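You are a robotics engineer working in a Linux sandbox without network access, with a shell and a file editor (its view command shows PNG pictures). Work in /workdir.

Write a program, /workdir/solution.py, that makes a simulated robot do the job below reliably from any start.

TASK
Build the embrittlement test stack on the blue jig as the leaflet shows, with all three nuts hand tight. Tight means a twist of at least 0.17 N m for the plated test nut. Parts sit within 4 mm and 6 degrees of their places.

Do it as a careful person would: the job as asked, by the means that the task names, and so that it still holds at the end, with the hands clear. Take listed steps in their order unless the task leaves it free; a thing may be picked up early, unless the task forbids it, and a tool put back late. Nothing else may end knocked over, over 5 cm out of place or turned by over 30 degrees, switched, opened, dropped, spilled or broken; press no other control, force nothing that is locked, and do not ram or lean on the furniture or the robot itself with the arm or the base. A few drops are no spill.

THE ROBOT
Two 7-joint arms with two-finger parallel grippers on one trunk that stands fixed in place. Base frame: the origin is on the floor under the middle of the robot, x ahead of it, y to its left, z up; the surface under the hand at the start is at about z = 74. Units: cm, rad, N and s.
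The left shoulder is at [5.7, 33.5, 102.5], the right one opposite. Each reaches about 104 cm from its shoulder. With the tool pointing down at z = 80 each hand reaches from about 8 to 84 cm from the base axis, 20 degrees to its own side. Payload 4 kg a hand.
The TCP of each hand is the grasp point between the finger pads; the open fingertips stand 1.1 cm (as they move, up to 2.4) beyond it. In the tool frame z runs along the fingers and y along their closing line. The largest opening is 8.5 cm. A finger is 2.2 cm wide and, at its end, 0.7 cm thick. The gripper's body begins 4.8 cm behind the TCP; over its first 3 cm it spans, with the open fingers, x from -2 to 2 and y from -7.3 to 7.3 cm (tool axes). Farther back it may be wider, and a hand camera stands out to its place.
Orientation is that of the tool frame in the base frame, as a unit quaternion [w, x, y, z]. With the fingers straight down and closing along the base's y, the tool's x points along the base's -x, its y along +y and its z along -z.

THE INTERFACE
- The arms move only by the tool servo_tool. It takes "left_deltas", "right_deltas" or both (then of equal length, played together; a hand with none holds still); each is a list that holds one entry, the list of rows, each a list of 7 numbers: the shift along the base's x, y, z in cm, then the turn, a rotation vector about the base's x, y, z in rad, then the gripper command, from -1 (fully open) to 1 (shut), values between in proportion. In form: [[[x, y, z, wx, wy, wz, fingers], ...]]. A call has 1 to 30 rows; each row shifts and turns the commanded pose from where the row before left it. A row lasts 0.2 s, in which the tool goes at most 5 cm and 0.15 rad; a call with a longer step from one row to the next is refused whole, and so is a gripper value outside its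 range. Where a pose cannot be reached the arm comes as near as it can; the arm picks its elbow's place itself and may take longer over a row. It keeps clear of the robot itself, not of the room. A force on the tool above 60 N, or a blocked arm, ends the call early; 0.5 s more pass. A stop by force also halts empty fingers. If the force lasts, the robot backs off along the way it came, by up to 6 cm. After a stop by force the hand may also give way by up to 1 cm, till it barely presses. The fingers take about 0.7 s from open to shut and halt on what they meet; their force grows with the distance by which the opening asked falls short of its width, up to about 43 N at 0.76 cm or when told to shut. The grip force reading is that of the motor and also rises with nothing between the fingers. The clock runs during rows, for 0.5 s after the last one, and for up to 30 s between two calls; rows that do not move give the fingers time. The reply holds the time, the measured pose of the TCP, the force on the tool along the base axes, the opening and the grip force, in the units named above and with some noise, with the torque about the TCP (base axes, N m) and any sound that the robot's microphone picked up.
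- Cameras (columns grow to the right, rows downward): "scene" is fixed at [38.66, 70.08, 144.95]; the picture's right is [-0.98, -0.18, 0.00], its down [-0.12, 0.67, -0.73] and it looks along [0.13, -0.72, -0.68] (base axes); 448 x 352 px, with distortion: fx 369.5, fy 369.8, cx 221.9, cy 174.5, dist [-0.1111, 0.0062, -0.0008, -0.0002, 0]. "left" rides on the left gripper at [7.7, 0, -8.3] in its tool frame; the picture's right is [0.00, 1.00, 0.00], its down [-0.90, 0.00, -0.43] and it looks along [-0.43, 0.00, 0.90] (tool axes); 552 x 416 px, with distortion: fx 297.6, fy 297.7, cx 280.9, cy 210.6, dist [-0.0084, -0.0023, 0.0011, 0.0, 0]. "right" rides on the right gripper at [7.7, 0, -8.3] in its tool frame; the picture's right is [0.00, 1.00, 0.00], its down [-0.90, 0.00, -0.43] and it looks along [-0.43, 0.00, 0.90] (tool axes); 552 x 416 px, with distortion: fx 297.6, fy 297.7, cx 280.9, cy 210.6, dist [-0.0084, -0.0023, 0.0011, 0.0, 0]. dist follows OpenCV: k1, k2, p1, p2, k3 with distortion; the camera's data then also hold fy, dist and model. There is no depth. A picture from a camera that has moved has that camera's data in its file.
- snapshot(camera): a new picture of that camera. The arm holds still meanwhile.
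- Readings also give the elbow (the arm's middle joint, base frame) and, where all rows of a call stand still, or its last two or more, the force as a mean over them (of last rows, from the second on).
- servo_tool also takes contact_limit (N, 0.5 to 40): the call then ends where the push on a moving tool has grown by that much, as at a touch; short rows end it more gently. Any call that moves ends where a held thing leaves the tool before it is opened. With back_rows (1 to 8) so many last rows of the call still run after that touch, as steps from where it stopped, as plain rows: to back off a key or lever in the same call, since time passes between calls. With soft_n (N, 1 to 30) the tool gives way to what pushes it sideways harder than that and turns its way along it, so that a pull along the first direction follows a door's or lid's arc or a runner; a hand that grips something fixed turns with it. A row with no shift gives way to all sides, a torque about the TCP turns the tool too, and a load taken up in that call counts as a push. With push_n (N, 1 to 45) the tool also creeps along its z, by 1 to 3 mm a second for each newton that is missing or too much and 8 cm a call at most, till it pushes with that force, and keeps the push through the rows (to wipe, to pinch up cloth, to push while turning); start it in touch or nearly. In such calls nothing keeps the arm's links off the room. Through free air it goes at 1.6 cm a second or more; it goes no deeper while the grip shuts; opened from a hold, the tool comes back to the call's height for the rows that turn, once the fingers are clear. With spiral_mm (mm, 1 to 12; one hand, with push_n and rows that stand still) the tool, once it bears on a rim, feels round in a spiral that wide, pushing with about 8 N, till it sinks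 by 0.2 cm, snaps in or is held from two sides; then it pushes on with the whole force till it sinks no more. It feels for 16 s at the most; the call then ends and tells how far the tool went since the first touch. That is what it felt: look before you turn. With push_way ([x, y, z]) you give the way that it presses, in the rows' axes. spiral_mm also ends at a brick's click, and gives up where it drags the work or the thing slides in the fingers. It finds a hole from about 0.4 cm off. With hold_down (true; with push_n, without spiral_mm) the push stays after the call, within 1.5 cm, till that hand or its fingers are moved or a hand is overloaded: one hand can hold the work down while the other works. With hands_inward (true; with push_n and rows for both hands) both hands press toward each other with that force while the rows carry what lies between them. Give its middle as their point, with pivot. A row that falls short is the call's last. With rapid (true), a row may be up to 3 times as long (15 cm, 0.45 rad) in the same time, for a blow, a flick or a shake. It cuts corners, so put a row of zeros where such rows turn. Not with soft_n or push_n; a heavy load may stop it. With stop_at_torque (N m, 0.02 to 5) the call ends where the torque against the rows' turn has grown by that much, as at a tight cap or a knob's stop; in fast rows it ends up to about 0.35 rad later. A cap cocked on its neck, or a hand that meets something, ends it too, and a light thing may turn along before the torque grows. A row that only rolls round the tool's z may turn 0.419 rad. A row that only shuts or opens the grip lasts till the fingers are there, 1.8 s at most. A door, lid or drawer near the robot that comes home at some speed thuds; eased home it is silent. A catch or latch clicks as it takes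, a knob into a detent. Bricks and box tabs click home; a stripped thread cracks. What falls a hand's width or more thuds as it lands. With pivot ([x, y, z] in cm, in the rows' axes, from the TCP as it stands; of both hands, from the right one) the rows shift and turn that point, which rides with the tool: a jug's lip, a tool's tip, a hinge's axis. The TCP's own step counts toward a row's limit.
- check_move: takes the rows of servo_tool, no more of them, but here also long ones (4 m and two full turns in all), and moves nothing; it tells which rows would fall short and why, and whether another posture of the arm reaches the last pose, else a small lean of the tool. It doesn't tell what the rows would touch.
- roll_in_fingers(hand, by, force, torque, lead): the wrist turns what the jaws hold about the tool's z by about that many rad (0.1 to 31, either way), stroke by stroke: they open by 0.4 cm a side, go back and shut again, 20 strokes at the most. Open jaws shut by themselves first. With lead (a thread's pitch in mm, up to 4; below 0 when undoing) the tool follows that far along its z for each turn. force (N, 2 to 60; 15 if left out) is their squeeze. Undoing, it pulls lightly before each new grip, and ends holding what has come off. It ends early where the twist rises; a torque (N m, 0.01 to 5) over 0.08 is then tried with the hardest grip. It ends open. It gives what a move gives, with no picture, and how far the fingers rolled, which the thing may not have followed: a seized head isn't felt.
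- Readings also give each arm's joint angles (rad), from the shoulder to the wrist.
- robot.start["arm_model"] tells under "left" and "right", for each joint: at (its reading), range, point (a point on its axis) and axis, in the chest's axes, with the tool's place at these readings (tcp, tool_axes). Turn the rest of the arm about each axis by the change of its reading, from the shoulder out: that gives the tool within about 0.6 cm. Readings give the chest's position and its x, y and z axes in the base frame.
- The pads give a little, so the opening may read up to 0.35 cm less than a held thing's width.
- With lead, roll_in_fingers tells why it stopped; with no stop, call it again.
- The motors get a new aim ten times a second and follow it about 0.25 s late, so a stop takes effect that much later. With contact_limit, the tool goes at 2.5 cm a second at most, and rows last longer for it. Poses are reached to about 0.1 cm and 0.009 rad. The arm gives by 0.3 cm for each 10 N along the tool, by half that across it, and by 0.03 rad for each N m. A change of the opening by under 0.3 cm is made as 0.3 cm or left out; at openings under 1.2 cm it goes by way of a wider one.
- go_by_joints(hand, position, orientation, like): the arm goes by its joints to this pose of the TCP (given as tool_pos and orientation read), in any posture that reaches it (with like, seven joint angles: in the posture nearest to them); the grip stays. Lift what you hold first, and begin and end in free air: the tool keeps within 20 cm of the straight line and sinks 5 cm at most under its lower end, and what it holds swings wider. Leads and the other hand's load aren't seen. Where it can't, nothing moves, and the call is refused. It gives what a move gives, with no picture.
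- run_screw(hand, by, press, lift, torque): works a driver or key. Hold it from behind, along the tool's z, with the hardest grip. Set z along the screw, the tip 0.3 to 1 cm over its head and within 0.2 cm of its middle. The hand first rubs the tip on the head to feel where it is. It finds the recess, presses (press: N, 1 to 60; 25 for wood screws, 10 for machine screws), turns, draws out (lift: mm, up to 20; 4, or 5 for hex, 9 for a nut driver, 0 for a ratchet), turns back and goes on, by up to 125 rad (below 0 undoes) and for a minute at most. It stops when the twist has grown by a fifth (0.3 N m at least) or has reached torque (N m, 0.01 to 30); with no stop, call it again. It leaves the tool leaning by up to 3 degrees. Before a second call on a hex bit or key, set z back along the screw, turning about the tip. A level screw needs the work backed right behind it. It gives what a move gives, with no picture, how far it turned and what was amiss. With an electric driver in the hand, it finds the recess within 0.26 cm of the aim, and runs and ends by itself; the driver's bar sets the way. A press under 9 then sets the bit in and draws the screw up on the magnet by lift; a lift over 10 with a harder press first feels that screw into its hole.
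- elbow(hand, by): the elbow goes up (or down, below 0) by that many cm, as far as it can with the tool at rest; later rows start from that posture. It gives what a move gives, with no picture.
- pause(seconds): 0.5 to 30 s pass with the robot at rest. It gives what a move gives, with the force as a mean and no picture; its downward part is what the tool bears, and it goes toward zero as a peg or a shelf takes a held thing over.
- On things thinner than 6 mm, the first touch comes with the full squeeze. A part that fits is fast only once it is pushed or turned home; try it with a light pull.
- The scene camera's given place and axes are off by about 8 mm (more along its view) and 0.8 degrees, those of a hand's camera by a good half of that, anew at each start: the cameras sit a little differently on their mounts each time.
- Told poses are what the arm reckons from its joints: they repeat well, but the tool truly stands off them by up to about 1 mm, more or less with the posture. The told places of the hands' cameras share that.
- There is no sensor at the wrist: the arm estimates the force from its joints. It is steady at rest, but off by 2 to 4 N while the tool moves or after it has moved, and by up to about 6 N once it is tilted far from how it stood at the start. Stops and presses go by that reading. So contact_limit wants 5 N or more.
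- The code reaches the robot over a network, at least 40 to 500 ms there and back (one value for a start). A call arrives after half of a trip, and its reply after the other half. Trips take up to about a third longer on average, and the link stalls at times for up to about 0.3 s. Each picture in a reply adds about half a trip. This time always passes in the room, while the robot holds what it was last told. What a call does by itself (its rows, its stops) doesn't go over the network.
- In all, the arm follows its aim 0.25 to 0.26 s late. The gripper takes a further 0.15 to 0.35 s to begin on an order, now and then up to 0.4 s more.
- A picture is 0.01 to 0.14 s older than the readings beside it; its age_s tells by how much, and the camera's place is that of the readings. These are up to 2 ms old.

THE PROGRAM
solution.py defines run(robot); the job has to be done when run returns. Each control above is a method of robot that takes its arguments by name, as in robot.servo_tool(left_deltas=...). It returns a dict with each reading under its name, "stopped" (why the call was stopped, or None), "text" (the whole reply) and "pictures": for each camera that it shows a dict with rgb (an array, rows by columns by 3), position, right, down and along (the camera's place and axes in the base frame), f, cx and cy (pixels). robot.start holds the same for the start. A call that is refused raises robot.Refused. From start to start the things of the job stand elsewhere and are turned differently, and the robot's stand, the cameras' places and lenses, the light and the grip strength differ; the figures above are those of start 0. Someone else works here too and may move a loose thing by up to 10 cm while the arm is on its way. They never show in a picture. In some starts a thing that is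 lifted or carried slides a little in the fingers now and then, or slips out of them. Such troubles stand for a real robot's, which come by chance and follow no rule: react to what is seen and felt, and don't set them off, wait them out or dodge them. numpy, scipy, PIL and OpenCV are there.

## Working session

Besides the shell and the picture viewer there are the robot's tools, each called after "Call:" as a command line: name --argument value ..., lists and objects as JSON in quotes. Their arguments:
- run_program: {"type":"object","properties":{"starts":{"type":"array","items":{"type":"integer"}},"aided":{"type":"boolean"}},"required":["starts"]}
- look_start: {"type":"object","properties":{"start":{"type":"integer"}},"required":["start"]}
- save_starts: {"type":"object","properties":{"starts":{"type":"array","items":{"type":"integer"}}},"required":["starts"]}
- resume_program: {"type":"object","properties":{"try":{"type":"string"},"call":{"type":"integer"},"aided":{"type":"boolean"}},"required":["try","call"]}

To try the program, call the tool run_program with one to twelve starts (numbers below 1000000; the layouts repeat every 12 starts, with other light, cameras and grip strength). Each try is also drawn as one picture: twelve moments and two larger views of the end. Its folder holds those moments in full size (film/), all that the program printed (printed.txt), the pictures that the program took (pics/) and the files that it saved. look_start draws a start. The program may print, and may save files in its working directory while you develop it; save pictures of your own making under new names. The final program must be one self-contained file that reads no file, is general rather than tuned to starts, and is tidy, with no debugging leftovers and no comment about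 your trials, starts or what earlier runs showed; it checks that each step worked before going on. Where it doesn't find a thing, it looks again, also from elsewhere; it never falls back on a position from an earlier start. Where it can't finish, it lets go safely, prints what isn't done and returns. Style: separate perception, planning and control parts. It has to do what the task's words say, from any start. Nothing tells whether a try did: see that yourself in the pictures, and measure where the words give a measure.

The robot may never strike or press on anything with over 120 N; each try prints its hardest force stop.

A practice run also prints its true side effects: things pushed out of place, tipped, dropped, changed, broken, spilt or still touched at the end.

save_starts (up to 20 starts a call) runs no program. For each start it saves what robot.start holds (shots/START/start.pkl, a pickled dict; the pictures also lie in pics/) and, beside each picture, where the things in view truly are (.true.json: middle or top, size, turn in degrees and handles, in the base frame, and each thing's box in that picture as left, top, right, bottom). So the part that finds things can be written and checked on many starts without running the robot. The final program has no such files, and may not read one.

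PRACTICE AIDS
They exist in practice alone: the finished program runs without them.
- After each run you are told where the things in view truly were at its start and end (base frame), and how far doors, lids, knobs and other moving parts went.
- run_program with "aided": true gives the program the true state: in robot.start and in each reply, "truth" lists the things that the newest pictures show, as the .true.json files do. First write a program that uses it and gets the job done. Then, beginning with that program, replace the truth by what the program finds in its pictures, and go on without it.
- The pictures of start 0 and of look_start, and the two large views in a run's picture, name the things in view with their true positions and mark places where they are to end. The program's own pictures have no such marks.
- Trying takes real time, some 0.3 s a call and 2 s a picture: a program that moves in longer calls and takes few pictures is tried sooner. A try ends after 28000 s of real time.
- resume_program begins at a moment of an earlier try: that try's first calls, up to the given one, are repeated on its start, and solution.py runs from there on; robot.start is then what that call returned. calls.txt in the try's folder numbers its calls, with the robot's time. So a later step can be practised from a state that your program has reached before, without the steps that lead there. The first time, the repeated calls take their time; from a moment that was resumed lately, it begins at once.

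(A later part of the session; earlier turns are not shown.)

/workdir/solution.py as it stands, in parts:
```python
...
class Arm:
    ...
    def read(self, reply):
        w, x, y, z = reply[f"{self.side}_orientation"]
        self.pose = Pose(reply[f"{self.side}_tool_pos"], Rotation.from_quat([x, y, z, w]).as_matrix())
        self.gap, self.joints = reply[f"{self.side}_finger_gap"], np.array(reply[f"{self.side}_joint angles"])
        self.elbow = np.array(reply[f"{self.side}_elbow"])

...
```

```bash
cd /workdir; sed -n 1571,1900p solution.py
```

```text
# ======================================================================================
# Control
# ======================================================================================

class Mishap(Exception):
    """A step went wrong and can be tried anew."""


class GiveUp(Exception):
    """The job can't be finished."""


class Arm:
    """One arm with its gripper and its camera."""

    POSTURE = [-0.7, 0.5, -1.0, 1.6, 0.45, 1.3, 1.8]    # elbow up and out, the wrist unwound
    SHUT = 0.0

    def __init__(self, robot, side):
        self.robot, self.side = robot, side
        self.reach, self.camera = Reach(robot.start, side), Camera()
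        self.rest = Pose([27, 44 * SIDES[side], 106], attitude(0.9 * SIDES[side], np.zeros(3)))
        self.load, self.width = None, None      # the held thing in the tool frame, and its width
        self.lost_at = None                     # where a held thing last left the hand
        self.read(robot.start)
        self.opening = min(self.gap, OPEN)

    def read(self, reply):
        w, x, y, z = reply[f"{self.side}_orientation"]
        self.pose = Pose(reply[f"{self.side}_tool_pos"], Rotation.from_quat([x, y, z, w]).as_matrix())
        self.gap, self.joints = reply[f"{self.side}_finger_gap"], np.array(reply[f"{self.side}_joint angles"])
        self.elbow = np.array(reply[f"{self.side}_elbow"])

    def call(self, control, **arguments):
        """Runs one control of the robot; a held thing has to be there still afterwards."""
        try:
            reply = getattr(self.robot, control)(**arguments)
        except self.robot.Refused as reason:
            raise Mishap(f"{control} was refused: {reason}") from reason
        self.read(reply)
        if self.load and (self.gap < self.width - 0.75 or "left the tool" in (reply["stopped"] or "")):
            kind, self.lost_at, self.load = self.load.kind, self.pose(self.load.p), None
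            raise Mishap(f"the {kind} slipped out of the {self.side} hand")
        return reply

    def rows(self, waypoints, step, turn):
        poses = self.reach.path(waypoints, step, turn)
        fingers = 1 - 2 * self.opening / OPEN
        return [[*map(float, b.p - a.p), *map(float, rotvec(b.R @ a.R.T)), fingers] for a, b in zip(poses, poses[1:])]

    def still(self, count):
        return [[0.0] * 6 + [1 - 2 * self.opening / OPEN]] * count

    def play(self, rows, **options):
        """Plays rows in as many calls as they need; tells why they were stopped, if they were."""
        for i in range(0, len(rows), 30):
            stopped = self.call("servo_tool", **{f"{self.side}_deltas": [rows[i:i + 30]]}, **options)["stopped"]
            if stopped:
                return stopped
        return None

    def can_follow(self, *waypoints):
        rows = self.rows([self.pose, *waypoints], 12, 0.6)
        try:
            return not any("fall short" in key for key in self.robot.check_move(**{f"{self.side}_deltas": [rows[:30]]}))
        except self.robot.Refused:
            return False

    def run(self, rows):
        """Plays rows through free air, and keeps the elbow well above the table."""
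        rows = rows + self.still(1)
        for i in range(0, len(rows), 30):
            stopped = self.play(rows[i:i + 30])
            if self.elbow[2] < self.reach.shoulder[2] - 2:
                self.call("elbow", hand=self.side, by=20.0)
            if stopped:
                raise Mishap(f"the {self.side} arm was stopped: {stopped}")

    def move(self, goal, step=4.0):
        self.run(self.rows([self.pose, goal], step, 0.135))

    def feel(self, *waypoints, force=8.0):
        """Goes slowly, till the last waypoint or a touch; tells whether it touched."""
        legs = itertools.pairwise([self.pose, *waypoints])
        return bool(self.play([row for leg in legs for row in self.rows(leg, 0.35, 0.03)], contact_limit=force))

    def route(self, world, goal, start=None):
        return route(self.reach, world, start or self.pose, goal, max(self.gap, self.opening), self.load)

    def travel(self, world, goal):
        """Goes by a free way; the way up at its start and the way down at its end are kept straight."""
        up, *across, over, goal = self.route(world, goal)
        step = 2.5 if self.load else 4.5
        legs = [[self.pose, up], [up, *across, over], [over, goal]]
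        self.run([row for leg in legs if norm(leg[0].p - leg[-1].p) + leg[0].angle_to(leg[-1]) > 1e-3
                  for row in self.rows(leg, step, 0.135)])

    def arrive(self, world, goal):
        """Travels to a pose that has to be met."""
        self.travel(world, goal)
        if norm(self.pose.p - goal.p) > 0.8 or self.pose.angle_to(goal) > 0.06:
            raise Mishap(f"the {self.side} arm fell short")

    def set_fingers(self, opening):
        self.opening = opening
        self.play(self.still(3))

    def let_go(self, spare=1.2):
        self.load = None
        self.set_fingers(min(self.gap + spare, OPEN))

    def find_hole(self, width):
        """Feels round on a rim, in a spiral so many mm wide, then presses in; tells whether it felt the hole."""
        rim = self.pose.p[2]
        stopped = self.play(self.still(3), push_n=10.0, spiral_mm=width, push_way=[0.0, 0.0, -1.0])
        return "sank" in (stopped or "") or self.pose.p[2] < rim - 0.25

    def draw_up(self, height):
        """Lifts the tool straight to this height, also where friction holds it back at first."""
        for _ in range(4):
            if self.pose.p[2] < height - 0.3:
                self.move(self.pose.raised(height - self.pose.p[2]), step=0.7)

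    def screw(self, torque):
        """Turns the nut between the fingers clockwise for a while; tells whether the torque was reached."""
        self.load = None
        reply = self.call("roll_in_fingers", hand=self.side, by=31.0, force=20.0, torque=torque, lead=2.0)
        self.opening = self.gap
        if self.gap < 2.85:     # the jaws end 0.8 cm wider than what they turned
            raise Mishap("the nut is no longer on its bolt")
        return "torque asked" in (reply["stopped"] or "")

    def look(self, known=None):
        picture = self.robot.snapshot(camera=self.side)["pictures"][self.side]
        if self.load and known is not None:
            known = known + [self.load.at(self.pose @ self.load.pose)]
        return View(picture, self.camera, self.pose.p, self.gap, known)

    def go_by_joints(self, goal):
        x, y, z, w = map(float, Rotation.from_matrix(goal.R).as_quat())
        self.call("go_by_joints", hand=self.side, position=list(map(float, goal.p)), orientation=[w, x, y, z],
                  like=self.POSTURE)

    def park(self, world):
        """Goes out of the other arm's way, and back into its usual posture."""
        if norm(self.pose.p - self.rest.p) > 3:
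            self.travel(world, self.rest)
        if np.abs(self.joints - self.POSTURE).max() > 1.2:
            self.go_by_joints(self.rest)


# ======================================================================================
# The job
# ======================================================================================

Layer = namedtuple("Layer", "name kind slots height")   # height of its middle above the jig's middle
LAYERS = [
    Layer("the bolts", "bolt", SLOTS, 4.2), Layer("the lower plate", "plate", (0,), 1.95),
    Layer("the sleeves", "sleeve", SLOTS, 3.7), Layer("the upper plate", "plate", (0,), 5.45),
    Layer("the washers", "washer", SLOTS, 6.15), Layer("the nuts", "nut", SLOTS, 7.1),
]
AWKWARD = 15.0      # cost of a grasp from which it may be better to push the thing elsewhere first
TORQUE = 0.38       # N m: hand tight, and well over the 0.17 asked


class Job:
    def __init__(self, robot):
        self.arms = {side: Arm(robot, side) for side in SIDES}
        self.reaches = [arm.reach for arm in self.arms.values()]
        self.world = None
        self.working = None         # the arm that is not parked
        self.lead = None            # where the part that was last handled is likely to be
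        self.picked_at = None       # the tool's pose when it took the held part
        self.failed_poses, self.vain_searches = [], 0
        self.unseen_at = None       # where a part could not be made out from above the grasp

    def use(self, arm):
        if self.working not in (None, arm):
            self.working.park(self.world)
        self.working = arm
        return arm

    # ---- looking ----

    def look_at(self, arm, target, distance, taken=(), spin=None):
        """A list with the view of a target, or an empty one where the arm can't get to see it."""
        tool = viewpoint(arm.reach, self.world, arm.pose, target, distance, taken, spin)
        if tool is None:
            return []
        self.use(arm).opening = OPEN
        arm.travel(self.world, tool)
        return [arm.look(self.world.coloured())]

    def nearest_arm(self, point):
        return min(self.arms.values(), key=lambda arm: norm(point - arm.reach.shoulder) - 8 * (arm is self.working))

    def examine(self, point, wanted, distance=22.0, reach=12.0, taken=()):
        """Looks at a place from two sides and brings the world up to date there."""
        arm, views = self.nearest_arm(point), []
        for _ in range(2):
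            views += self.look_at(arm, point, distance, [*taken, *(view.pose.p for view in views)])
        if views:
            self.world.review(views, point, reach, wanted)
        return views

    def spot_jig(self):
        for x, y, height, yaw in ((46, 6, 104, 0.0), (50, -6, 102, 0.4), (42, 16, 108, 0.0), (56, 8, 102, 1.2)):
            for arm in self.arms.values():
                arm.opening = OPEN
                arm.move(Pose([x, y * arm.reach.sign, height], attitude(yaw * arm.reach.sign, np.zeros(3))))
                jig = find_jig(arm.look())
                if jig:
                    self.working = arm
                    return jig
                arm.move(arm.rest)
        raise GiveUp("the blue jig is not to be seen")

    def sight_jig(self, arm):
        """Views of the jig from all round with a freshly calibrated camera, and the jig that they show."""
        attempts = []
        for farther in (0, 4, -2):
            arm.camera, views = Camera(), []
            for distance, spin in ((27, 30), (22, 120), (25, 210), (22, 300), (22, 60)):
                views += self.look_at(arm, self.world.jig.p + 1.3 * UP, distance + farther, spin=spin)
            jig = calibrate(views, self.world.jig)
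            attempts.append((min(judge(jig, [view]).score for view in views), jig, views))
            if attempts[-1][0] > 1.05:
                break
        _, jig, views = max(attempts, key=lambda attempt: attempt[0])
        arm.camera = views[0].camera
        return jig, views

    def measure_jig(self, arm):
        """Calibrates an arm's camera on the jig, whose height it takes by a light touch."""
        jig, views = self.sight_jig(arm)
        touches = [Pose(jig.pose([slot * PITCH / 2, 0, 1.3 + fingertip(0)]), attitude(jig.pose.yaw + turn, np.zeros(3)))
                   for slot in (-1, 1) for turn in (-np.pi / 2, np.pi / 2)]
        touch = min(touches, key=lambda tool: arm.reach.strain(tool, 9))
        if arm.reach.strain(touch, 9) < np.inf:
            arm.opening = arm.SHUT
            arm.arrive(self.world, touch.raised(2.2))
            if arm.feel(touch.raised(-1.5), force=7.0) and arm.pose.p[2] < touch.p[2] + 1.5:
                jig = calibrate(views, jig.at(jig.pose.raised(arm.pose.p[2] - touch.p[2])), height_known=True)
            arm.move(touch.raised(8))
        return jig, views

    def sweep(self, arm, distance, spins, shift=0.0):
        """Views of an arm's half of the table."""
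        places = [(-21, 10), (3, 8), (3, 26), (1, 44), (-20, 36)]
        views = []
        for (back, along), spin in zip(places, itertools.cycle(spins)):
            target = self.world.board.pose([-arm.reach.sign * (along + shift), back, 0.5])
            views += self.look_at(arm, target, distance, spin=spin)
        return views

    def survey(self):
        """Finds the jig, calibrates both cameras and finds all the loose things."""
        for arm in self.arms.values():
            arm.go_by_joints(arm.rest)
        self.world = World(self.spot_jig())
        jigs, views = [], []
        for arm in sorted(self.arms.values(), key=lambda arm: arm is not self.working):
            jig, close_views = self.measure_jig(arm)
            jigs.append(jig.pose)
            self.world = World(jig)
            views += close_views + self.sweep(arm, 33, (30, 90, 30, 60, 120))
        middle = Pose(np.mean([jig.p for jig in jigs], 0), rot(UP * np.mean([jig.yaw for jig in jigs])))
        self.world = World(Thing("jig", middle))
        self.world.leaflet = find_leaflet(self.world.leaflet, [view.afresh(None) for view in views])
        views = [view.afresh(self.world.coloured()) for view in views]
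        self.world.hull.carve(views)
        self.world.discover(views)
        self.world.note_stands()

    def search_near(self, kind, place):
        """Looks about a place, ever wider, till no part of a kind is missing."""
        taken = []
        for distance in (25, 31, 38):
            if self.world.misses(kind):
                taken += [view.pose.p for view in self.examine(place, kind, distance, distance - 8, taken)]

    def candidates(self, kind):
        """Parts of a kind, each freshly seen from close by; the whole table is searched when none is left."""
        def urgency(thing):
            return self.world.lies_on_jig(thing), self.lead is not None and norm(thing.p - self.lead) < 12

        def confirmed():
            examined = []
            while waiting := [t for t in self.world.loose(kind) if all(norm(t.p - p) > 1.5 for p in examined)]:
                place = max(waiting, key=urgency).p
                self.examine(place, kind)
                found = [t for t in self.world.loose(kind) if norm(t.p - place) < 2.5][:1]
                examined += [place] + [t.p for t in found]
                if not found:
                    self.lead = place
                    self.search_near(kind, place)
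                yield from found

        yield from confirmed()
        for distance, spins, shift in ((33, (120, 30), 0), (26, (60, 150), -6), (26, (210, 30), 5)):
            for arm in sorted(self.arms.values(), key=lambda arm: arm is not self.working):
                views = self.sweep(arm, distance, spins, shift)
                self.world.hull.carve(views)
                self.world.discover(views)
                self.world.find_fallen(kind, views)
                yield from confirmed()

    # ---- handling ----

    def choose_grasp(self, thing, placer):
        """The best grasp that an arm can make and carry through, and its cost; it is infinite if there is none."""
        options = grasps(self.reaches, Room(self.world, thing.p, 14, thing), thing, placer, self.failed_poses)
        for grasp, placing, cost in itertools.islice(options, 25):
            arm = self.use(self.arms[grasp.reach.side])
            there = (placing.goal @ upright_in_hand(grasp.load).pose.inverse()).raised(4)
            if arm.can_follow(*arm.route(self.world, grasp.tool), *arm.route(self.world, there, grasp.tool)):
                return grasp, cost
        return None, np.inf

    def shove(self, thing, placer, most):
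        """Pushes a cornered thing into the open, if that costs less than so much; tells whether it did."""
        for cost, reach, start, end in shoves(self.reaches, self.world, thing, placer, self.failed_poses)[:10]:
            arm = self.arms[reach.side]
            if cost < most and self.use(arm).can_follow(*arm.route(self.world, start), end):
                self.failed_poses.append(start)
                self.lead, arm.opening = thing.p, arm.SHUT
                arm.arrive(self.world, start.raised(2.5))
                if arm.feel(start) and norm(arm.pose.p - start.p) > 0.35:
                    raise Mishap(f"the fingers met something behind the {thing.kind}")
```

```bash
cd /workdir; sed -n 1901,2188p solution.py
```

```text
                arm.feel(end, force=14.0 if self.world.lies_on_jig(thing) else 22.0)
                gone = (arm.pose.p - start.p) * [1, 1, 0]
                thing.pose = thing.pose.shifted(gone - 0.5 * unit(gone))
                self.lead = thing.p
                arm.move(arm.pose.shifted(-0.4 * unit(gone)))
                self.rise(arm)
                return True
        return False

    def pick(self, arm, thing, grasp):
        self.lead = thing.p
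        out = way_out(grasp.tool)
        clear = max(thing.skin[:, 2].max() + 0.6 - lowest(grasp.tool, grasp.opening), 1.0) / out[2]
        arm.opening = grasp.opening
        arm.arrive(self.world, grasp.tool.shifted(out * (clear + 2)))
        view, others = arm.look(self.world.coloured()), self.world.around(thing.p, 8, thing)
        seen = judge(fit(thing, [view], firmness([0.15, 0.15, 0.005], [1e-4, 1e-4, 0.02]), others), [view], others)
        if seen.score < 0.55 or Trace(view, thing, others).share < 0.3:
            if self.unseen_at is None or norm(self.unseen_at - thing.p) > 0.5:
                self.unseen_at = thing.p
                raise Mishap(f"the {thing.kind} is not to be seen where it was")
            seen = thing
        tool = seen.pose @ grasp.load.pose.inverse()
        self.failed_poses.append(grasp.tool)
        arm.move(tool.shifted(out * clear))
        if arm.feel(tool.shifted(out * (clear - 0.2)), tool) and norm(arm.pose.p - tool.p) > 0.35:
            raise Mishap(f"the fingers met something beside the {thing.kind}")
        arm.set_fingers(arm.SHUT)
        if abs(arm.gap - grasp.width) > 0.45:
            arm.set_fingers(grasp.opening)
            raise Mishap(f"the fingers did not close on the {thing.kind}")
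        self.failed_poses.pop()
        self.world.note_stands()
        self.world.things.remove(thing)
        held = arm.pose.inverse() @ seen.pose
        arm.load = upright_in_hand(thing.at(Pose(held.p * [1, 0, 1], grasp.load.pose.R)))
        arm.width, self.picked_at = arm.gap, arm.pose
        arm.move(arm.pose.shifted(out * 2.5), step=1.0)
        if thing.kind == "plate" and abs(arm.load.p[0]) > 1.5:      # held off its middle, it may have swung
            arm.load = upright_in_hand(in_hand(arm.look(self.world.coloured()), arm.load))

    def carry(self, arm, seats, spoilt):
        """Chooses where the held thing goes, and carries it to just above there; None if it can go nowhere."""
        for placing in itertools.islice(Placer(self.world, seats, spoilt).placings(arm.reach, arm.load, arm.width), 15):
            tool = placing.goal @ arm.load.pose.inverse()
            hover = tool.raised(hover_height(self.world, placing.goal, arm.load) if placing.seat else 4)
            if arm.can_follow(*arm.route(self.world, hover), tool):
                arm.arrive(self.world, hover)
                return placing
        return None

    def present(self, arm, seats, spoilt):
        """Carries the held thing to its place and sees how it sits in the fingers; chooses anew if it has slid."""
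        placing, view = self.carry(arm, seats, spoilt), None
        for _ in range(3):
            if not placing:
                break
            view, before = arm.look(self.world.coloured()), arm.load.pose
            arm.load = upright_in_hand(in_hand(view, arm.load))
            spun = placing.seat and arm.load.pose.angle_to(before) > 10 * DEG
            if norm(arm.load.p - before.p) < 0.6 and angle_between(arm.load.pose.axis, before.axis) < 4 * DEG and not spun:
                break
            placing = self.carry(arm, seats, spoilt)
        return placing, view

    def set_down(self, arm, goal):
        """Stands the held thing on the table, unless it meets something higher; tells whether it did."""
        held = arm.pose @ arm.load.pose
        goal = Pose(goal.p, swing(held.axis, goal.axis) @ held.R)
        tool = goal @ arm.load.pose.inverse()
        arm.move(tool.raised(1.5), step=1.5)
        arm.feel(tool.raised(self.world.table - lowest(tool, arm.gap) - 0.1), force=7.0)
        if arm.pose.p[2] > tool.p[2] + 1.0:
            arm.move(tool.raised(4), step=1.5)
            return False
        self.release(arm, goal)
        return True

    def put_back(self, arm):
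        """Returns the held thing to where it was taken from."""
        arm.travel(self.world, self.picked_at.raised(2.5))
        arm.feel(self.picked_at, force=7.0)
        self.release(arm, arm.pose @ arm.load.pose)

    def release(self, arm, pose):
        """Leaves the held thing lying loose at this pose."""
        thing = Thing(arm.load.kind, pose, score=1.0)
        self.world.things.append(thing)
        self.lead = thing.p
        arm.let_go(1.8)
        out, rise = way_out(arm.pose), thing.skin[:, 2].max() + 1.5 - lowest(arm.pose, arm.opening)
        arm.move(arm.pose.shifted(out * rise / out[2]), step=2.0)

    def insert(self, arm, goal, view):
        """Lowers the held thing into its pocket, over its bolts or onto its thread."""
        kind, world = arm.load.kind, self.world
        hiding = [arm.load.at(view.tool @ arm.load.pose)] + [t for t in world.around(goal.p, 12) if t in world.things]
        goal = goal.shifted(common_shift([world.jig, *world.stack], view, hiding))
        if kind == "nut":
            goal = goal.raised(NUT_RUN)
        rim = world.jig.p[2] + (1.3 if kind == "bolt" else BOLT_TOP) - arm.load.at(goal).skin[:, 2].min()
        tool = goal @ arm.load.pose.inverse()

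        def short():
            return arm.pose.p[2] - tool.p[2]

        arm.move(tool.raised(rim + 0.7), step=1.5)
        arm.feel(tool.raised(rim + 0.5), tool.raised(-0.5))
        landed = arm.pose
        found = short() > max(rim - 0.6, 0.22) and arm.find_hole(3.0 if kind == "nut" else 5.0)
        if 0.5 < short() < rim - 0.6:
            arm.feel(arm.pose.raised(-short() - 0.5), force=16.0)
        if short() > max(rim - 0.8, 0.6 if found else 0.3):
            arm.move(Pose([*landed.p[:2], arm.pose.p[2]], arm.pose.R))
            arm.draw_up(max(landed.p[2], tool.p[2] + rim) + 2.0)
            raise Mishap(f"the {kind} does not go into its place")
        if kind == "nut" and norm(arm.pose.local(goal.p)[:2]) > 0.2:    # the wrist has to turn about the bolt
            arm.let_go()
            arm.move(Pose(goal.p - (fingertip(arm.width) - HOLDS["nut"][0].depth) * arm.pose.axis, arm.pose.R))

    def deliver(self, arm, seats):
        """Puts the held thing into a seat, which is returned, or else sets it down to be taken anew."""
        spoilt = []
        while len(spoilt) < 3:
            placing, view = self.present(arm, seats, spoilt)
            if not placing:
                break
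            if placing.seat:
                self.insert(arm, placing.goal, view)
                return placing.seat
            if self.set_down(arm, placing.goal):
                return None
            spoilt.append(placing.goal.p)
        self.failed_poses.append(self.picked_at)
        self.put_back(arm)
        return None

    def rise(self, arm):
        """Lifts the hand straight up, till it is clear of the bolts."""
        lift = self.world.jig.p[2] + BOLT_TOP + 1.5 - lowest(arm.pose, arm.opening)
        if lift > 0:
            arm.move(arm.reach.within(arm.pose.raised(lift)), step=2.0)

    def tighten(self, arm):
        """Runs the nut between the fingers down its bolt, till it is tight."""
        if not any(arm.screw(TORQUE) for _ in range(5)):
            raise Mishap("the nut did not come tight")

    def retighten(self, nut):
        """Takes hold of a nut that is on its bolt already, and tightens it."""
        options = [(arm.reach.strain(tool, 9), arm, tool) for arm in self.arms.values()
                   for tool, hold, cost in grip_poses(nut) if hold is HOLDS["nut"][0] and cost < 0.1]
        _, arm, tool = min(options, key=lambda option: option[0])
        self.use(arm).opening = 3.8
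        arm.arrive(self.world, tool.raised(3))
        arm.feel(tool.raised(2.8), tool)
        self.tighten(arm)
        self.rise(arm)

    def confirm(self, arm, seat):
        """Looks at a seat, from up to three sides; a part that sits in it joins the stack."""
        views = []
        for _ in range(3):
            views += self.look_at(arm, seat.p, 20, [view.pose.p for view in views])
            part = in_seat(seat, views, self.world.around(seat.p, 10))
            if part and abs(part.p[2] - seat.p[2]) < 0.35:
                self.world.seat(seat, part)
                return
        raise Mishap(f"the {seat.kind} does not sit as it should")

    def fetch(self, thing, grasp, seats):
        """Takes a part and puts it into a seat, or else down where it can be taken better."""
        arm = self.arms[grasp.reach.side]
        self.pick(arm, thing, grasp)
        seat = self.deliver(arm, seats)
        if seat:
            self.lead = seat.p
            if seat.kind == "nut":
                self.tighten(arm)
            else:
                arm.let_go()
            self.rise(arm)
            self.confirm(arm, seat)
            self.lead = None

    def add_part(self, kind, seats):
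        """Brings one part into its seat, or at least a step nearer to it."""
        for thing in self.candidates(kind):
            placer = Placer(self.world, seats)
            grasp, cost = self.choose_grasp(thing, placer)
            if cost > AWKWARD and thing.score > 0.7 and self.shove(thing, placer, cost - DETOUR):
                return
            if grasp:
                self.fetch(thing, grasp, seats)
                return
        self.lead, self.vain_searches = self.world.jig.p, self.vain_searches + 1
        raise (Mishap if self.vain_searches < 2 else GiveUp)(f"no {kind} is to be found within reach")

    def free_hand(self):
        """Gets the working hand empty and clear of everything."""
        arm = self.working
        if arm.load:
            self.deliver(arm, [])
        elif arm.lost_at is not None:
            self.lead, arm.lost_at = np.r_[arm.lost_at[:2], self.world.table + 1.5], None
        self.rise(arm)

    def inspect_stack(self, kind):
        """Looks whether a part has fallen into a seat by itself, and whether the stack still stands."""
        world, arm, views = self.world, self.nearest_arm(self.world.jig.p), []
        for _ in range(2):
            views += self.look_at(arm, world.jig.p + 4 * UP, 23, [view.pose.p for view in views])
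        for seat in self.free_seats(self.layer()):
            part = in_seat(seat, views, world.around(seat.p, 10))
            if part and kind == "nut":
                self.retighten(part)
                self.confirm(self.working, seat)
            elif part and abs(part.p[2] - seat.p[2]) < 0.35:
                world.seat(seat, part)
        if self.lead is not None:
            self.search_near(kind, self.lead)
        world.check_stack(views)

    def recover(self, kind):
        """After a mishap, finds out where the part has got to, and whether the stack is still as it was."""
        hand_was_at = self.working.pose.p
        self.free_hand()
        if any(p is not None and norm((p - self.world.jig.p)[:2]) < 14 for p in (hand_was_at, self.lead)):
            self.inspect_stack(kind)
        elif self.lead is not None:
            self.search_near(kind, self.lead)

    def free_seats(self, layer):
        seats = [Thing(layer.kind, self.world.jig.pose @ Pose([slot * PITCH, 0, layer.height])) for slot in layer.slots]
        return [seat for seat in seats if not self.world.is_filled(seat)]

    def to_do(self):
        return [layer for layer in LAYERS if not self.world or self.free_seats(layer)]

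    def layer(self):
        return self.to_do()[0]

    def prepare(self):
        for _ in range(3):
            try:
                return self.survey()
            except Mishap as mishap:
                print(f"Looking anew: {mishap}")
                self.withdraw()
        raise GiveUp("the table could not be surveyed")

    def build(self):
        """Adds one part after the other, in the leaflet's order."""
        steps, troubled = Counter(), False
        while self.to_do():
            layer = self.layer()
            steps[layer] += 1
            if steps[layer] > 14 + 8 * len(layer.slots):
                raise GiveUp(f"too many attempts at {layer.name} failed")
            try:
                if troubled:
                    self.recover(layer.kind)
                else:
                    self.add_part(layer.kind, self.free_seats(layer))
                troubled = False
            except Mishap as mishap:
                print(f"Trying anew: {mishap}")
                troubled = True

    def withdraw(self):
        """Lets go of anything held, and takes both hands away."""
        try:
            if self.world and self.working:
                self.free_hand()
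                self.working.park(self.world)
        except Mishap as mishap:
            print(f"The hands could not be taken away: {mishap}")


def run(robot):
    job = Job(robot)
    try:
        job.prepare()
        job.build()
        print("The stack is built and its three nuts are tight.")
    except (GiveUp, Mishap) as reason:
        print(f"Not done: {', '.join(layer.name for layer in job.to_do())} ({reason})")
    job.withdraw()
```

```bash
cd /workdir; python3 -m pyflakes solution.py 2>&1 | head; python3 - <<'E'
import ast,re,collections
s=open('solution.py').read()
t=ast.parse(s)
names=set()
for n in ast.walk(t):
    if isinstance(n,(ast.FunctionDef,ast.ClassDef)): names.add(n.name)
    if isinstance(n,ast.Assign):
        for x in n.targets:
            for y in ast.walk(x):
                if isinstance(y,ast.Name) and isinstance(y.ctx,ast.Store): names.add(y.id)
                if isinstance(y,ast.Attribute) and isinstance(y.ctx,ast.Store): names.add(y.attr)
    if isinstance(n,ast.arg): names.add(n.arg)
for k in sorted(names):
    c=len(re.findall(r'\b'+k+r'\b',s))
    if c<2: print('once',k)
print(max(map(len,s.splitlines())))
print(re.findall(r'open\(|pickle|truth|\.save|imwrite|time\.',s))
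E
grep -n "#" solution.py | grep -v "=====" | cut -c1-170; grep -n "\.core" solution.py | cut -c1-170
```

```text
python3.13: No module named pyflakes
once __call__
once __matmul__
126
[]
20:# Geometry
118:# Shapes
178:        self.edges = np.zeros((0, 13))      # place, tangent, two face normals, weight
179:        self.core = np.zeros((0, 3))        # points well inside the material
266:PITCH = 5.5                 # from one bolt to the next
267:NUT_RUN = 1.2               # from where a nut meets the thread down to its washer
349:ACROSS_TOOL = Pose(R=np.array([EY, UP, EX]).T)      # outlines in the tool's y and z, drawn out along its x
362:BODY_SOLIDS = [     # palm, wrist and camera, in ACROSS_TOOL axes
382:# Perception: cameras and edge fitting
387:CARRIERS = ("jig", "plate", "ring", "rails", "peg")     # what a fallen part may lie on
409:        self.cast = 0.0         # how much bluer than usual its pictures are
727:    spread = np.r_[10, 10, 1e-4 if height_known else 0.4, 3e-4, 3e-4, 1,        # the jig
728:                   0.4, 0.4, 0.8, [0.008] * 3,                                  # the camera on its mount
729:                   ([0.03] * 3 + [0.0007] * 3) * len(views)]                    # the arm at each view
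776:# Perception: finding things
779:RESTS = {   # ways to lie: tilt of the axis, range of headings that differ, how many are tried (degrees)
787:CLARITY = {     # share of a thing's edges that a picture usually shows; polished steel hides many
790:SEATED = {"bolt": 0.85, "plate": 0.65, "sleeve": 0.2, "washer": 0.55, "nut": 0.7}     # least scores on the stack
999:    lead = 0.22 if load.kind in ("bolt", "nut") else 0.1       # reflections on polished steel feign edges
1026:    STAND = 0.8         # height of the rails and pegs on which plates and washers are kept
1190:# Planning
1194:DOWN = np.diag([-1.0, 1.0, -1.0])       # fingers down, closing along y
1197:BOLT_TOP = 7.95                         # above the middle of the jig
1362:# A way to hold a kind of thing: the place on its axis, how far the fingertips go beyond it, the
1363:# stretch of the axis along which it can be pinched, its width there, the closing directions
1364:# (degrees from its x axis), a cost, and the frame that all this refers to if it isn't the thing's own.
1381:SEAT_SLANT = {"nut": 4, "washer": 12}   # degrees between the tool and the axis; 18 for the others
1382:LET_GO_TILT = {"bolt": 3, "sleeve": 14}  # degrees from which a thing falls onto its foot; 24 for the others
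1383:DETOUR = 6.0                            # cost of setting a thing down to take it anew
1437:        if load.kind == "plate" and abs(held[1, 2]) > 0.9:      # held by its faces: let go of on a long edge
1573:# Control
1587:    POSTURE = [-0.7, 0.5, -1.0, 1.6, 0.45, 1.3, 1.8]    # elbow up and out, the wrist unwound
1594:        self.load, self.width = None, None      # the held thing in the tool frame, and its width
1595:        self.lost_at = None                     # where a held thing last left the hand
1700:        if self.gap < 2.85:     # the jaws end 0.8 cm wider than what they turned
1724:# The job
1727:Layer = namedtuple("Layer", "name kind slots height")   # height of its middle above the jig's middle
1733:AWKWARD = 15.0      # cost of a grasp from which it may be better to push the thing elsewhere first
1734:TORQUE = 0.38       # N m: hand tight, and well over the 0.17 asked
1742:        self.working = None         # the arm that is not parked
1743:        self.lead = None            # where the part that was last handled is likely to be
1744:        self.picked_at = None       # the tool's pose when it took the held part
1746:        self.unseen_at = None       # where a part could not be made out from above the grasp
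1754:    # ---- looking ----
1879:    # ---- handling ----
1939:        if thing.kind == "plate" and abs(arm.load.p[0]) > 1.5:      # held off its middle, it may have swung
2017:        if kind == "nut" and norm(arm.pose.local(goal.p)[:2]) > 0.2:    # the wrist has to turn about the bolt
179:        self.core = np.zeros((0, 3))        # points well inside the material
225:        self.core = np.vstack([self.core] + [at_height(hoop, z) for z in heights])
277:    shape.core = np.array([[x, y, 1.2] for x in (-8, -2.75, 2.75, 8) for y in (-1.6, 0, 1.6)])
287:    shape.core = np.array([[x, y, 0] for x in np.linspace(-7, 7, 9) for y in (-1.4, 1.4)])
330:    shape.core = np.array([[7.5 * up + 0.3, 13 * up, 21 * along] for up, along in grid(0.16, 1, 1)])
592:        return bool(np.any(self.shape.distance(self.pose.local(other.pose(other.shape.core))) < -0.1))
753:    blue = np.median([sample(view.tint, view.project(jig.pose(jig.shape.core)))[:, 0] for view in views])
797:    core = thing.pose(thing.shape.core)
```

View /workdir/start0/pics/000_scene.png

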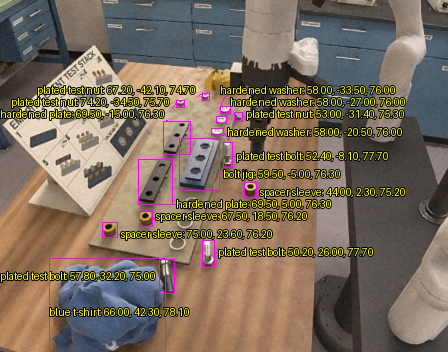

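Call:
run_program --starts '[218,219,220,221,222,223]'

```text
start 218: the program ran to its end; ended at 1334 s after 447 calls; force stops 0; side effects: none; picture: runs/024_start218/film.png
truly, at the start (base frame, cm): hardened plate middle [64.5, 10.0, 76.3], turned -90.0 degrees; hardened plate middle [64.5, -10.0, 76.3], turned -90.0 degrees; plated test bolt middle [65.2, 22.7, 78.7], turned -109.0 degrees; spacer sleeve middle [40.6, 10.0, 75.2], turned 177.0 degrees; hardened washer middle [53.0, -15.5, 76.0], turned -90.0 degrees; plated test bolt middle [58.5, 16.4, 78.7], turned -119.0 degrees; spacer sleeve middle [66.7, 35.1, 75.2], turned 28.0 degrees; hardened washer middle [53.0, -22.0, 76.0], turned -90.0 degrees; plated test bolt middle [46.3, -1.4, 77.7], turned 71.0 degrees; spacer sleeve middle [71.8, -9.3, 76.2], turned -105.0 degrees; hardened washer middle [53.0, -28.5, 76.0], turned -90.0 degrees; plated test nut middle [67.5, -25.4, 75.7], turned 80.0 degrees; plated test nut middle [55.2, -34.6, 75.2], turned 2.0 degrees; plated test nut middle [45.0, -25.9, 74.7], turned -35.0 degrees; bolt jig middle [54.5, 0.0, 76.3], turned -90.0 degrees; blue t-shirt middle [61.3, 47.2, 78.4], its own corners (two of the hem, then the upper outer ends) [[62.0, 37.8, 74.3], [59.4, 48.2, 74.2], [74.1, 39.1, 75.2], [55.3, 40.3, 74.1]], the middle of its top edge [64.4, 58.2, 74.5], 12% lying open
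truly, at the end (base frame, cm): hardened plate middle [54.5, -0.1, 81.8], turned -90.0 degrees; hardened plate middle [54.6, 0.0, 78.3], turned -90.0 degrees; spacer sleeve middle [54.6, -5.5, 80.0], turned 163.0 degrees; hardened washer middle [54.5, 5.5, 82.5], turned -73.0 degrees; hardened washer middle [54.5, 0.0, 82.5], turned -58.0 degrees; hardened washer middle [54.6, -5.5, 82.5], turned -74.0 degrees; plated test nut middle [54.5, 0.0, 83.4], turned 135.0 degrees; plated test nut middle [54.5, -5.5, 83.4], turned -5.0 degrees; plated test nut middle [54.5, 5.5, 83.4], turned 10.0 degrees; yellow duster middle [56.7, -48.9, 75.8], its own corners [[60.4, -41.7, 74.1], [64.5, -53.1, 74.1], [59.3, -56.4, 75.6], [48.5, -49.9, 74.1]], 23% lying open; blue t-shirt middle [61.3, 47.2, 78.4], its own corners (two of the hem, then the upper outer ends) [[62.0, 37.8, 74.3], [59.4, 48.2, 74.2], [74.1, 39.1, 75.2], [55.3, 40.3, 74.1]], the middle of its top edge [64.4, 58.2, 74.5], 12% lying open
Trying anew: the bolt slipped out of the left hand
Trying anew: the bolt slipped out of the left hand
Trying anew: the sleeve slipped out of the right hand
The stack is built and its three nuts are tight.

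start 219: the program ran to its end; ended at 1250 s after 381 calls; force stops 0; side effects: none; picture: runs/024_start219/film.png
truly, at the start (base frame, cm): hardened plate middle [64.5, 10.0, 76.3], turned -90.0 degrees; hardened plate middle [64.5, -10.0, 76.3], turned -90.0 degrees; plated test bolt middle [46.4, 2.4, 77.7], turned -167.0 degrees; spacer sleeve middle [62.1, 24.4, 76.2], turned -166.0 degrees; hardened washer middle [53.0, -15.5, 76.0], turned -90.0 degrees; plated test bolt middle [79.1, 33.5, 77.7], turned 29.0 degrees; spacer sleeve middle [71.4, 29.3, 76.2], turned 145.0 degrees; hardened washer middle [53.0, -22.0, 76.0], turned -90.0 degrees; plated test bolt middle [43.1, 31.6, 77.7], turned 0.0 degrees; spacer sleeve middle [59.3, 31.7, 76.2], turned 27.0 degrees; hardened washer middle [53.0, -28.5, 76.0], turned -90.0 degrees; plated test nut middle [46.7, 8.0, 74.7], turned 0.0 degrees; plated test nut middle [45.9, -2.4, 74.7], turned -107.0 degrees; plated test nut middle [48.0, -29.9, 75.3], turned -54.0 degrees; blue t-shirt middle [61.3, 47.2, 78.4], its own corners (two of the hem, then the upper outer ends) [[62.0, 37.8, 74.3], [59.4, 48.2, 74.2], [74.1, 39.1, 75.2], [55.3, 40.3, 74.1]], the middle of its top edge [64.4, 58.2, 74.5], 12% lying open; bolt jig middle [54.5, 0.0, 76.3], turned -90.0 degrees
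truly, at the end (base frame, cm): hardened plate middle [54.6, 0.0, 81.8], turned -90.0 degrees; hardened plate middle [54.6, -0.1, 78.3], turned -90.0 degrees; spacer sleeve middle [54.5, -5.5, 80.0], turned 164.0 degrees; hardened washer middle [54.5, -5.5, 82.5], turned -92.0 degrees; hardened washer middle [54.5, 5.5, 82.5], turned -58.0 degrees; hardened washer middle [54.6, 0.0, 82.5], turned -54.0 degrees; plated test nut middle [54.5, 5.5, 83.4], turned 14.0 degrees; plated test nut middle [54.5, 0.0, 83.4], turned -105.0 degrees; plated test nut middle [54.5, -5.5, 83.4], turned -3.0 degrees; yellow duster middle [56.7, -48.9, 75.8], its own corners [[60.4, -41.7, 74.1], [64.5, -53.1, 74.1], [59.3, -56.4, 75.6], [48.5, -49.9, 74.1]], 23% lying open; blue t-shirt middle [61.3, 47.2, 78.4], its own corners (two of the hem, then the upper outer ends) [[62.0, 37.8, 74.3], [59.4, 48.2, 74.2], [74.1, 39.1, 75.2], [55.3, 40.3, 74.1]], the middle of its top edge [64.4, 58.2, 74.5], 12% lying open
Trying anew: the sleeve slipped out of the left hand
Trying anew: the nut is not to be seen where it was
The stack is built and its three nuts are tight.

start 220: the program ran to its end; ended at 1208 s after 386 calls; force stops 0; side effects: none; picture: runs/024_start220/film.png
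truly, at the start (base frame, cm): hardened plate middle [69.5, 5.0, 76.3], turned -90.0 degrees; hardened plate middle [69.5, -15.0, 76.3], turned -90.0 degrees; plated test bolt middle [75.6, -2.0, 78.7], turned 157.0 degrees; spacer sleeve middle [63.5, 8.4, 76.2], turned -9.0 degrees; hardened washer middle [58.0, -20.5, 76.0], turned -90.0 degrees; plated test bolt middle [70.4, 23.6, 78.7], turned 76.0 degrees; spacer sleeve middle [77.0, 7.2, 76.2], turned 53.0 degrees; hardened washer middle [58.0, -27.0, 76.0], turned -90.0 degrees; plated test bolt middle [65.2, 25.2, 78.7], turned 121.0 degrees; spacer sleeve middle [76.3, 19.1, 76.2], turned 122.0 degrees; hardened washer middle [58.0, -33.5, 76.0], turned -90.0 degrees; plated test nut middle [77.2, -28.6, 75.7], turned -145.0 degrees; plated test nut middle [67.3, -42.1, 74.7], turned 38.0 degrees; plated test nut middle [67.9, -33.1, 75.7], turned 123.0 degrees; bolt jig middle [59.5, -5.0, 76.3], turned -90.0 degrees; beige kit board middle [66.5, -5.0, 75.0], turned -90.0 degrees
truly, at the end (base frame, cm): hardened plate middle [59.6, -5.1, 78.3], turned -90.0 degrees; hardened plate middle [59.5, -5.0, 81.8], turned -91.0 degrees; plated test bolt middle [59.5, -10.5, 80.5], turned -94.0 degrees; hardened washer middle [59.6, 0.5, 82.5], turned -73.0 degrees; plated test bolt middle [59.5, -5.0, 80.5], turned 26.0 degrees; hardened washer middle [59.5, -5.0, 82.5], turned -66.0 degrees; plated test bolt middle [59.5, 0.5, 80.5], turned 88.0 degrees; spacer sleeve middle [59.6, 0.5, 80.0], turned 107.0 degrees; hardened washer middle [59.5, -10.5, 82.5], turned -60.0 degrees; plated test nut middle [59.5, 0.5, 83.4], turned 25.0 degrees; plated test nut middle [59.5, -10.5, 83.4], turned 57.0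 degrees; plated test nut middle [59.5, -5.0, 83.4], turned -179.0 degrees
The stack is built and its three nuts are tight.

start 221: the program ran to its end; ended at 1407 s after 458 calls; force stops 0; side effects: none; picture: runs/024_start221/film.png
truly, at the start (base frame, cm): hardened plate middle [69.5, 15.0, 76.3], turned -90.0 degrees; hardened plate middle [69.5, -5.0, 76.3], turned -90.0 degrees; plated test bolt middle [50.9, 8.6, 77.7], turned -72.0 degrees; spacer sleeve middle [76.4, 12.2, 76.2], turned -75.0 degrees; hardened washer middle [58.0, -10.5, 76.0], turned -90.0 degrees; plated test bolt middle [70.2, 44.0, 75.3], turned -2.0 degrees; spacer sleeve middle [60.5, 36.1, 76.2], turned 17.0 degrees; hardened washer middle [58.0, -17.0, 76.0], turned -90.0 degrees; plated test bolt middle [77.9, 40.5, 77.7], turned -132.0 degrees; spacer sleeve middle [61.2, 19.1, 76.2], turned -117.0 degrees; hardened washer middle [58.0, -23.5, 76.0], turned -90.0 degrees; plated test nut middle [76.1, -17.1, 75.7], turned 38.0 degrees; plated test nut middle [70.4, -18.7, 75.7], turned -109.0 degrees; plated test nut middle [48.8, -23.3, 74.7], turned -107.0 degrees; blue t-shirt middle [66.3, 52.2, 78.3], its own corners (two of the hem, then the upper outer ends) [[67.0, 42.8, 74.3], [64.4, 53.2, 74.2], [79.2, 44.2, 75.2], [60.3, 45.3, 74.1]], the middle of its top edge [69.4, 63.2, 74.5], 12% lying open; bolt jig middle [59.5, 5.0, 76.3], turned -90.0 degrees
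truly, at the end (base frame, cm): hardened plate middle [59.5, 4.9, 81.8], turned -90.0 degrees; hardened plate middle [59.5, 5.0, 78.3], turned -90.0 degrees; plated test bolt middle [59.5, 10.5, 80.5], turned -94.0 degrees; hardened washer middle [59.5, 10.5, 82.5], turned -77.0 degrees; plated test bolt middle [59.5, -0.5, 80.5], turned -154.0 degrees; hardened washer middle [59.5, -0.5, 82.5], turned -69.0 degrees; plated test bolt middle [59.5, 5.0, 80.5], turned -153.0 degrees; hardened washer middle [59.5, 4.9, 82.5], turned -62.0 degrees; plated test nut middle [59.5, 10.5, 83.4], turned -153.0 degrees; plated test nut middle [59.5, -0.5, 83.4], turned -63.0 degrees; plated test nut middle [59.5, 5.0, 83.4], turned -44.0 degrees
Trying anew: the bolt slipped out of the right hand
Trying anew: the nut slipped out of the right hand
The stack is built and its three nuts are tight.

start 222: the program ran to its end; ended at 1259 s after 391 calls; force stops 0; side effects: none; picture: runs/024_start222/film.png
truly, at the start (base frame, cm): hardened plate middle [64.5, 15.0, 76.3], turned -90.0 degrees; hardened plate middle [64.5, -5.0, 76.3], turned -90.0 degrees; plated test bolt middle [58.9, 20.6, 78.7], turned 1.0 degrees; spacer sleeve middle [39.9, 35.5, 75.2], turned -47.0 degrees; hardened washer middle [53.0, -10.5, 76.0], turned -90.0 degrees; plated test bolt middle [60.3, 27.7, 78.7], turned 144.0 degrees; spacer sleeve middle [71.0, 19.2, 76.2], turned -43.0 degrees; hardened washer middle [53.0, -17.0, 76.0], turned -90.0 degrees; plated test bolt middle [72.3, 35.2, 78.7], turned 65.0 degrees; spacer sleeve middle [58.2, 35.7, 76.2], turned -162.0 degrees; hardened washer middle [53.0, -23.5, 76.0], turned -90.0 degrees; plated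 test nut middle [69.3, -29.6, 75.2], turned -176.0 degrees; plated test nut middle [71.7, -12.5, 75.7], turned -63.0 degrees; plated test nut middle [46.3, 1.5, 74.7], turned 6.0 degrees; bolt jig middle [54.5, 5.0, 76.3], turned -90.0 degrees; beige kit board middle [61.5, 5.0, 75.0], turned -90.0 degrees
truly, at the end (base frame, cm): hardened plate middle [54.5, 4.9, 81.8], turned -90.0 degrees; hardened plate middle [54.5, 5.0, 78.3], turned -90.0 degrees; hardened washer middle [54.5, -0.5, 82.5], turned -76.0 degrees; spacer sleeve middle [54.5, 10.6, 80.0], turned -49.0 degrees; hardened washer middle [54.5, 10.5, 82.5], turned -76.0 degrees; spacer sleeve middle [54.5, -0.4, 80.0], turned 154.0 degrees; hardened washer middle [54.6, 5.0, 82.5], turned -58.0 degrees; plated test nut middle [54.5, -0.5, 83.4], turned -168.0 degrees; plated test nut middle [54.5, 10.5, 83.4], turned -48.0 degrees; plated test nut middle [54.5, 5.0, 83.4], turned 16.0 degrees; yellow duster middle [56.7, -43.9, 75.8], its own corners [[60.4, -36.7, 74.1], [64.5, -48.1, 74.1], [59.3, -51.4, 75.6], [48.5, -44.9, 74.1]], 23% lying open; blue t-shirt middle [61.3, 52.2, 78.4], its own corners (two of the hem, then the upper outer ends) [[62.0, 42.8, 74.3], [59.4, 53.2, 74.2], [74.1, 44.1, 75.2], [55.3, 45.3, 74.1]], the middle of its top edge [64.4, 63.2, 74.5], 12% lying open
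Trying anew: the nut is not to be seen where it was
The stack is built and its three nuts are tight.

start 223: the program ran to its end; ended at 1595 s after 460 calls; force stops 0; side effects: none; picture: runs/024_start223/film.png
truly, at the start (base frame, cm): hardened plate middle [69.5, 20.0, 76.3], turned -90.0 degrees; hardened plate middle [69.5, 0.0, 76.3], turned -90.0 degrees; plated test bolt middle [63.2, 25.0, 78.7], turned -117.0 degrees; spacer sleeve middle [69.7, 33.4, 76.2], turned -76.0 degrees; hardened washer middle [58.0, -5.5, 76.0], turned -90.0 degrees; plated test bolt middle [44.2, 44.4, 77.7], turned 120.0 degrees; spacer sleeve middle [78.3, 34.2, 76.2], turned -143.0 degrees; hardened washer middle [58.0, -12.0, 76.0], turned -90.0 degrees; plated test bolt middle [72.9, 46.0, 77.7], turned -32.0 degrees; spacer sleeve middle [75.7, 21.3, 76.2], turned 43.0 degrees; hardened washer middle [58.0, -18.5, 76.0], turned -90.0 degrees; plated test nut middle [74.8, -18.2, 75.7], turned -90.0 degrees; plated test nut middle [56.2, -24.6, 74.7], turned 11.0 degrees; plated test nut middle [70.5, -24.4, 75.2], turned -7.0 degrees; blue t-shirt middle [66.2, 57.2, 78.4], its own corners (two of the hem, then the upper outer ends) [[67.0, 47.8, 74.3], [64.4, 58.2, 74.2], [79.1, 49.1, 75.2], [60.3, 50.3, 74.1]], the middle of its top edge [69.4, 68.2, 74.5], 12% lying open; bolt jig middle [59.5, 10.0, 76.3], turned -90.0 degrees
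truly, at the end (base frame, cm): hardened plate middle [59.5, 9.9, 81.8], turned -90.0 degrees; hardened plate middle [59.5, 10.0, 78.3], turned -90.0 degrees; plated test bolt middle [59.5, 10.0, 80.5], turned -153.0 degrees; hardened washer middle [59.5, 15.5, 82.5], turned -60.0 degrees; plated test bolt middle [59.5, 15.5, 80.5], turned 86.0 degrees; hardened washer middle [59.5, 10.0, 82.5], turned -75.0 degrees; plated test bolt middle [59.5, 4.5, 80.5], turned -34.0 degrees; hardened washer middle [59.5, 4.5, 82.5], turned -59.0 degrees; plated test nut middle [59.5, 4.5, 83.4], turned -49.0 degrees; plated test nut middle [59.5, 10.0, 83.4], turned 31.0 degrees; plated test nut middle [59.5, 15.5, 83.4], turned -19.0 degrees
The stack is built and its three nuts are tight.
```

```bash
cd /workdir; cat src/*.py | cmp - solution.py && echo "plain build"; ls runs/024_start218; python3 - <<'E'
import glob, cv2, numpy as np
ims=[]
for s in range(218,224):
    fs=sorted(f for f in glob.glob(f'runs/024_start{s}/pics/*.png') if 'scene' not in f)
    print(s,len(fs),fs[-1])
    im=cv2.imread(fs[-1]); cv2.putText(im,str(s),(8,28),0,1,(0,0,255),2); ims.append(im)
cv2.imwrite('v/last024.png',np.vstack([np.hstack(ims[:3]),np.hstack(ims[3:])]))
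E
```

```text
plain build
calls.txt
film
film.png
pics
printed.txt
solution.py
218 120 runs/024_start218/pics/498_right.png
219 103 runs/024_start219/pics/429_right.png
220 107 runs/024_start220/pics/434_left.png
221 119 runs/024_start221/pics/507_right.png
222 106 runs/024_start222/pics/439_right.png
223 134 runs/024_start223/pics/512_left.png
```

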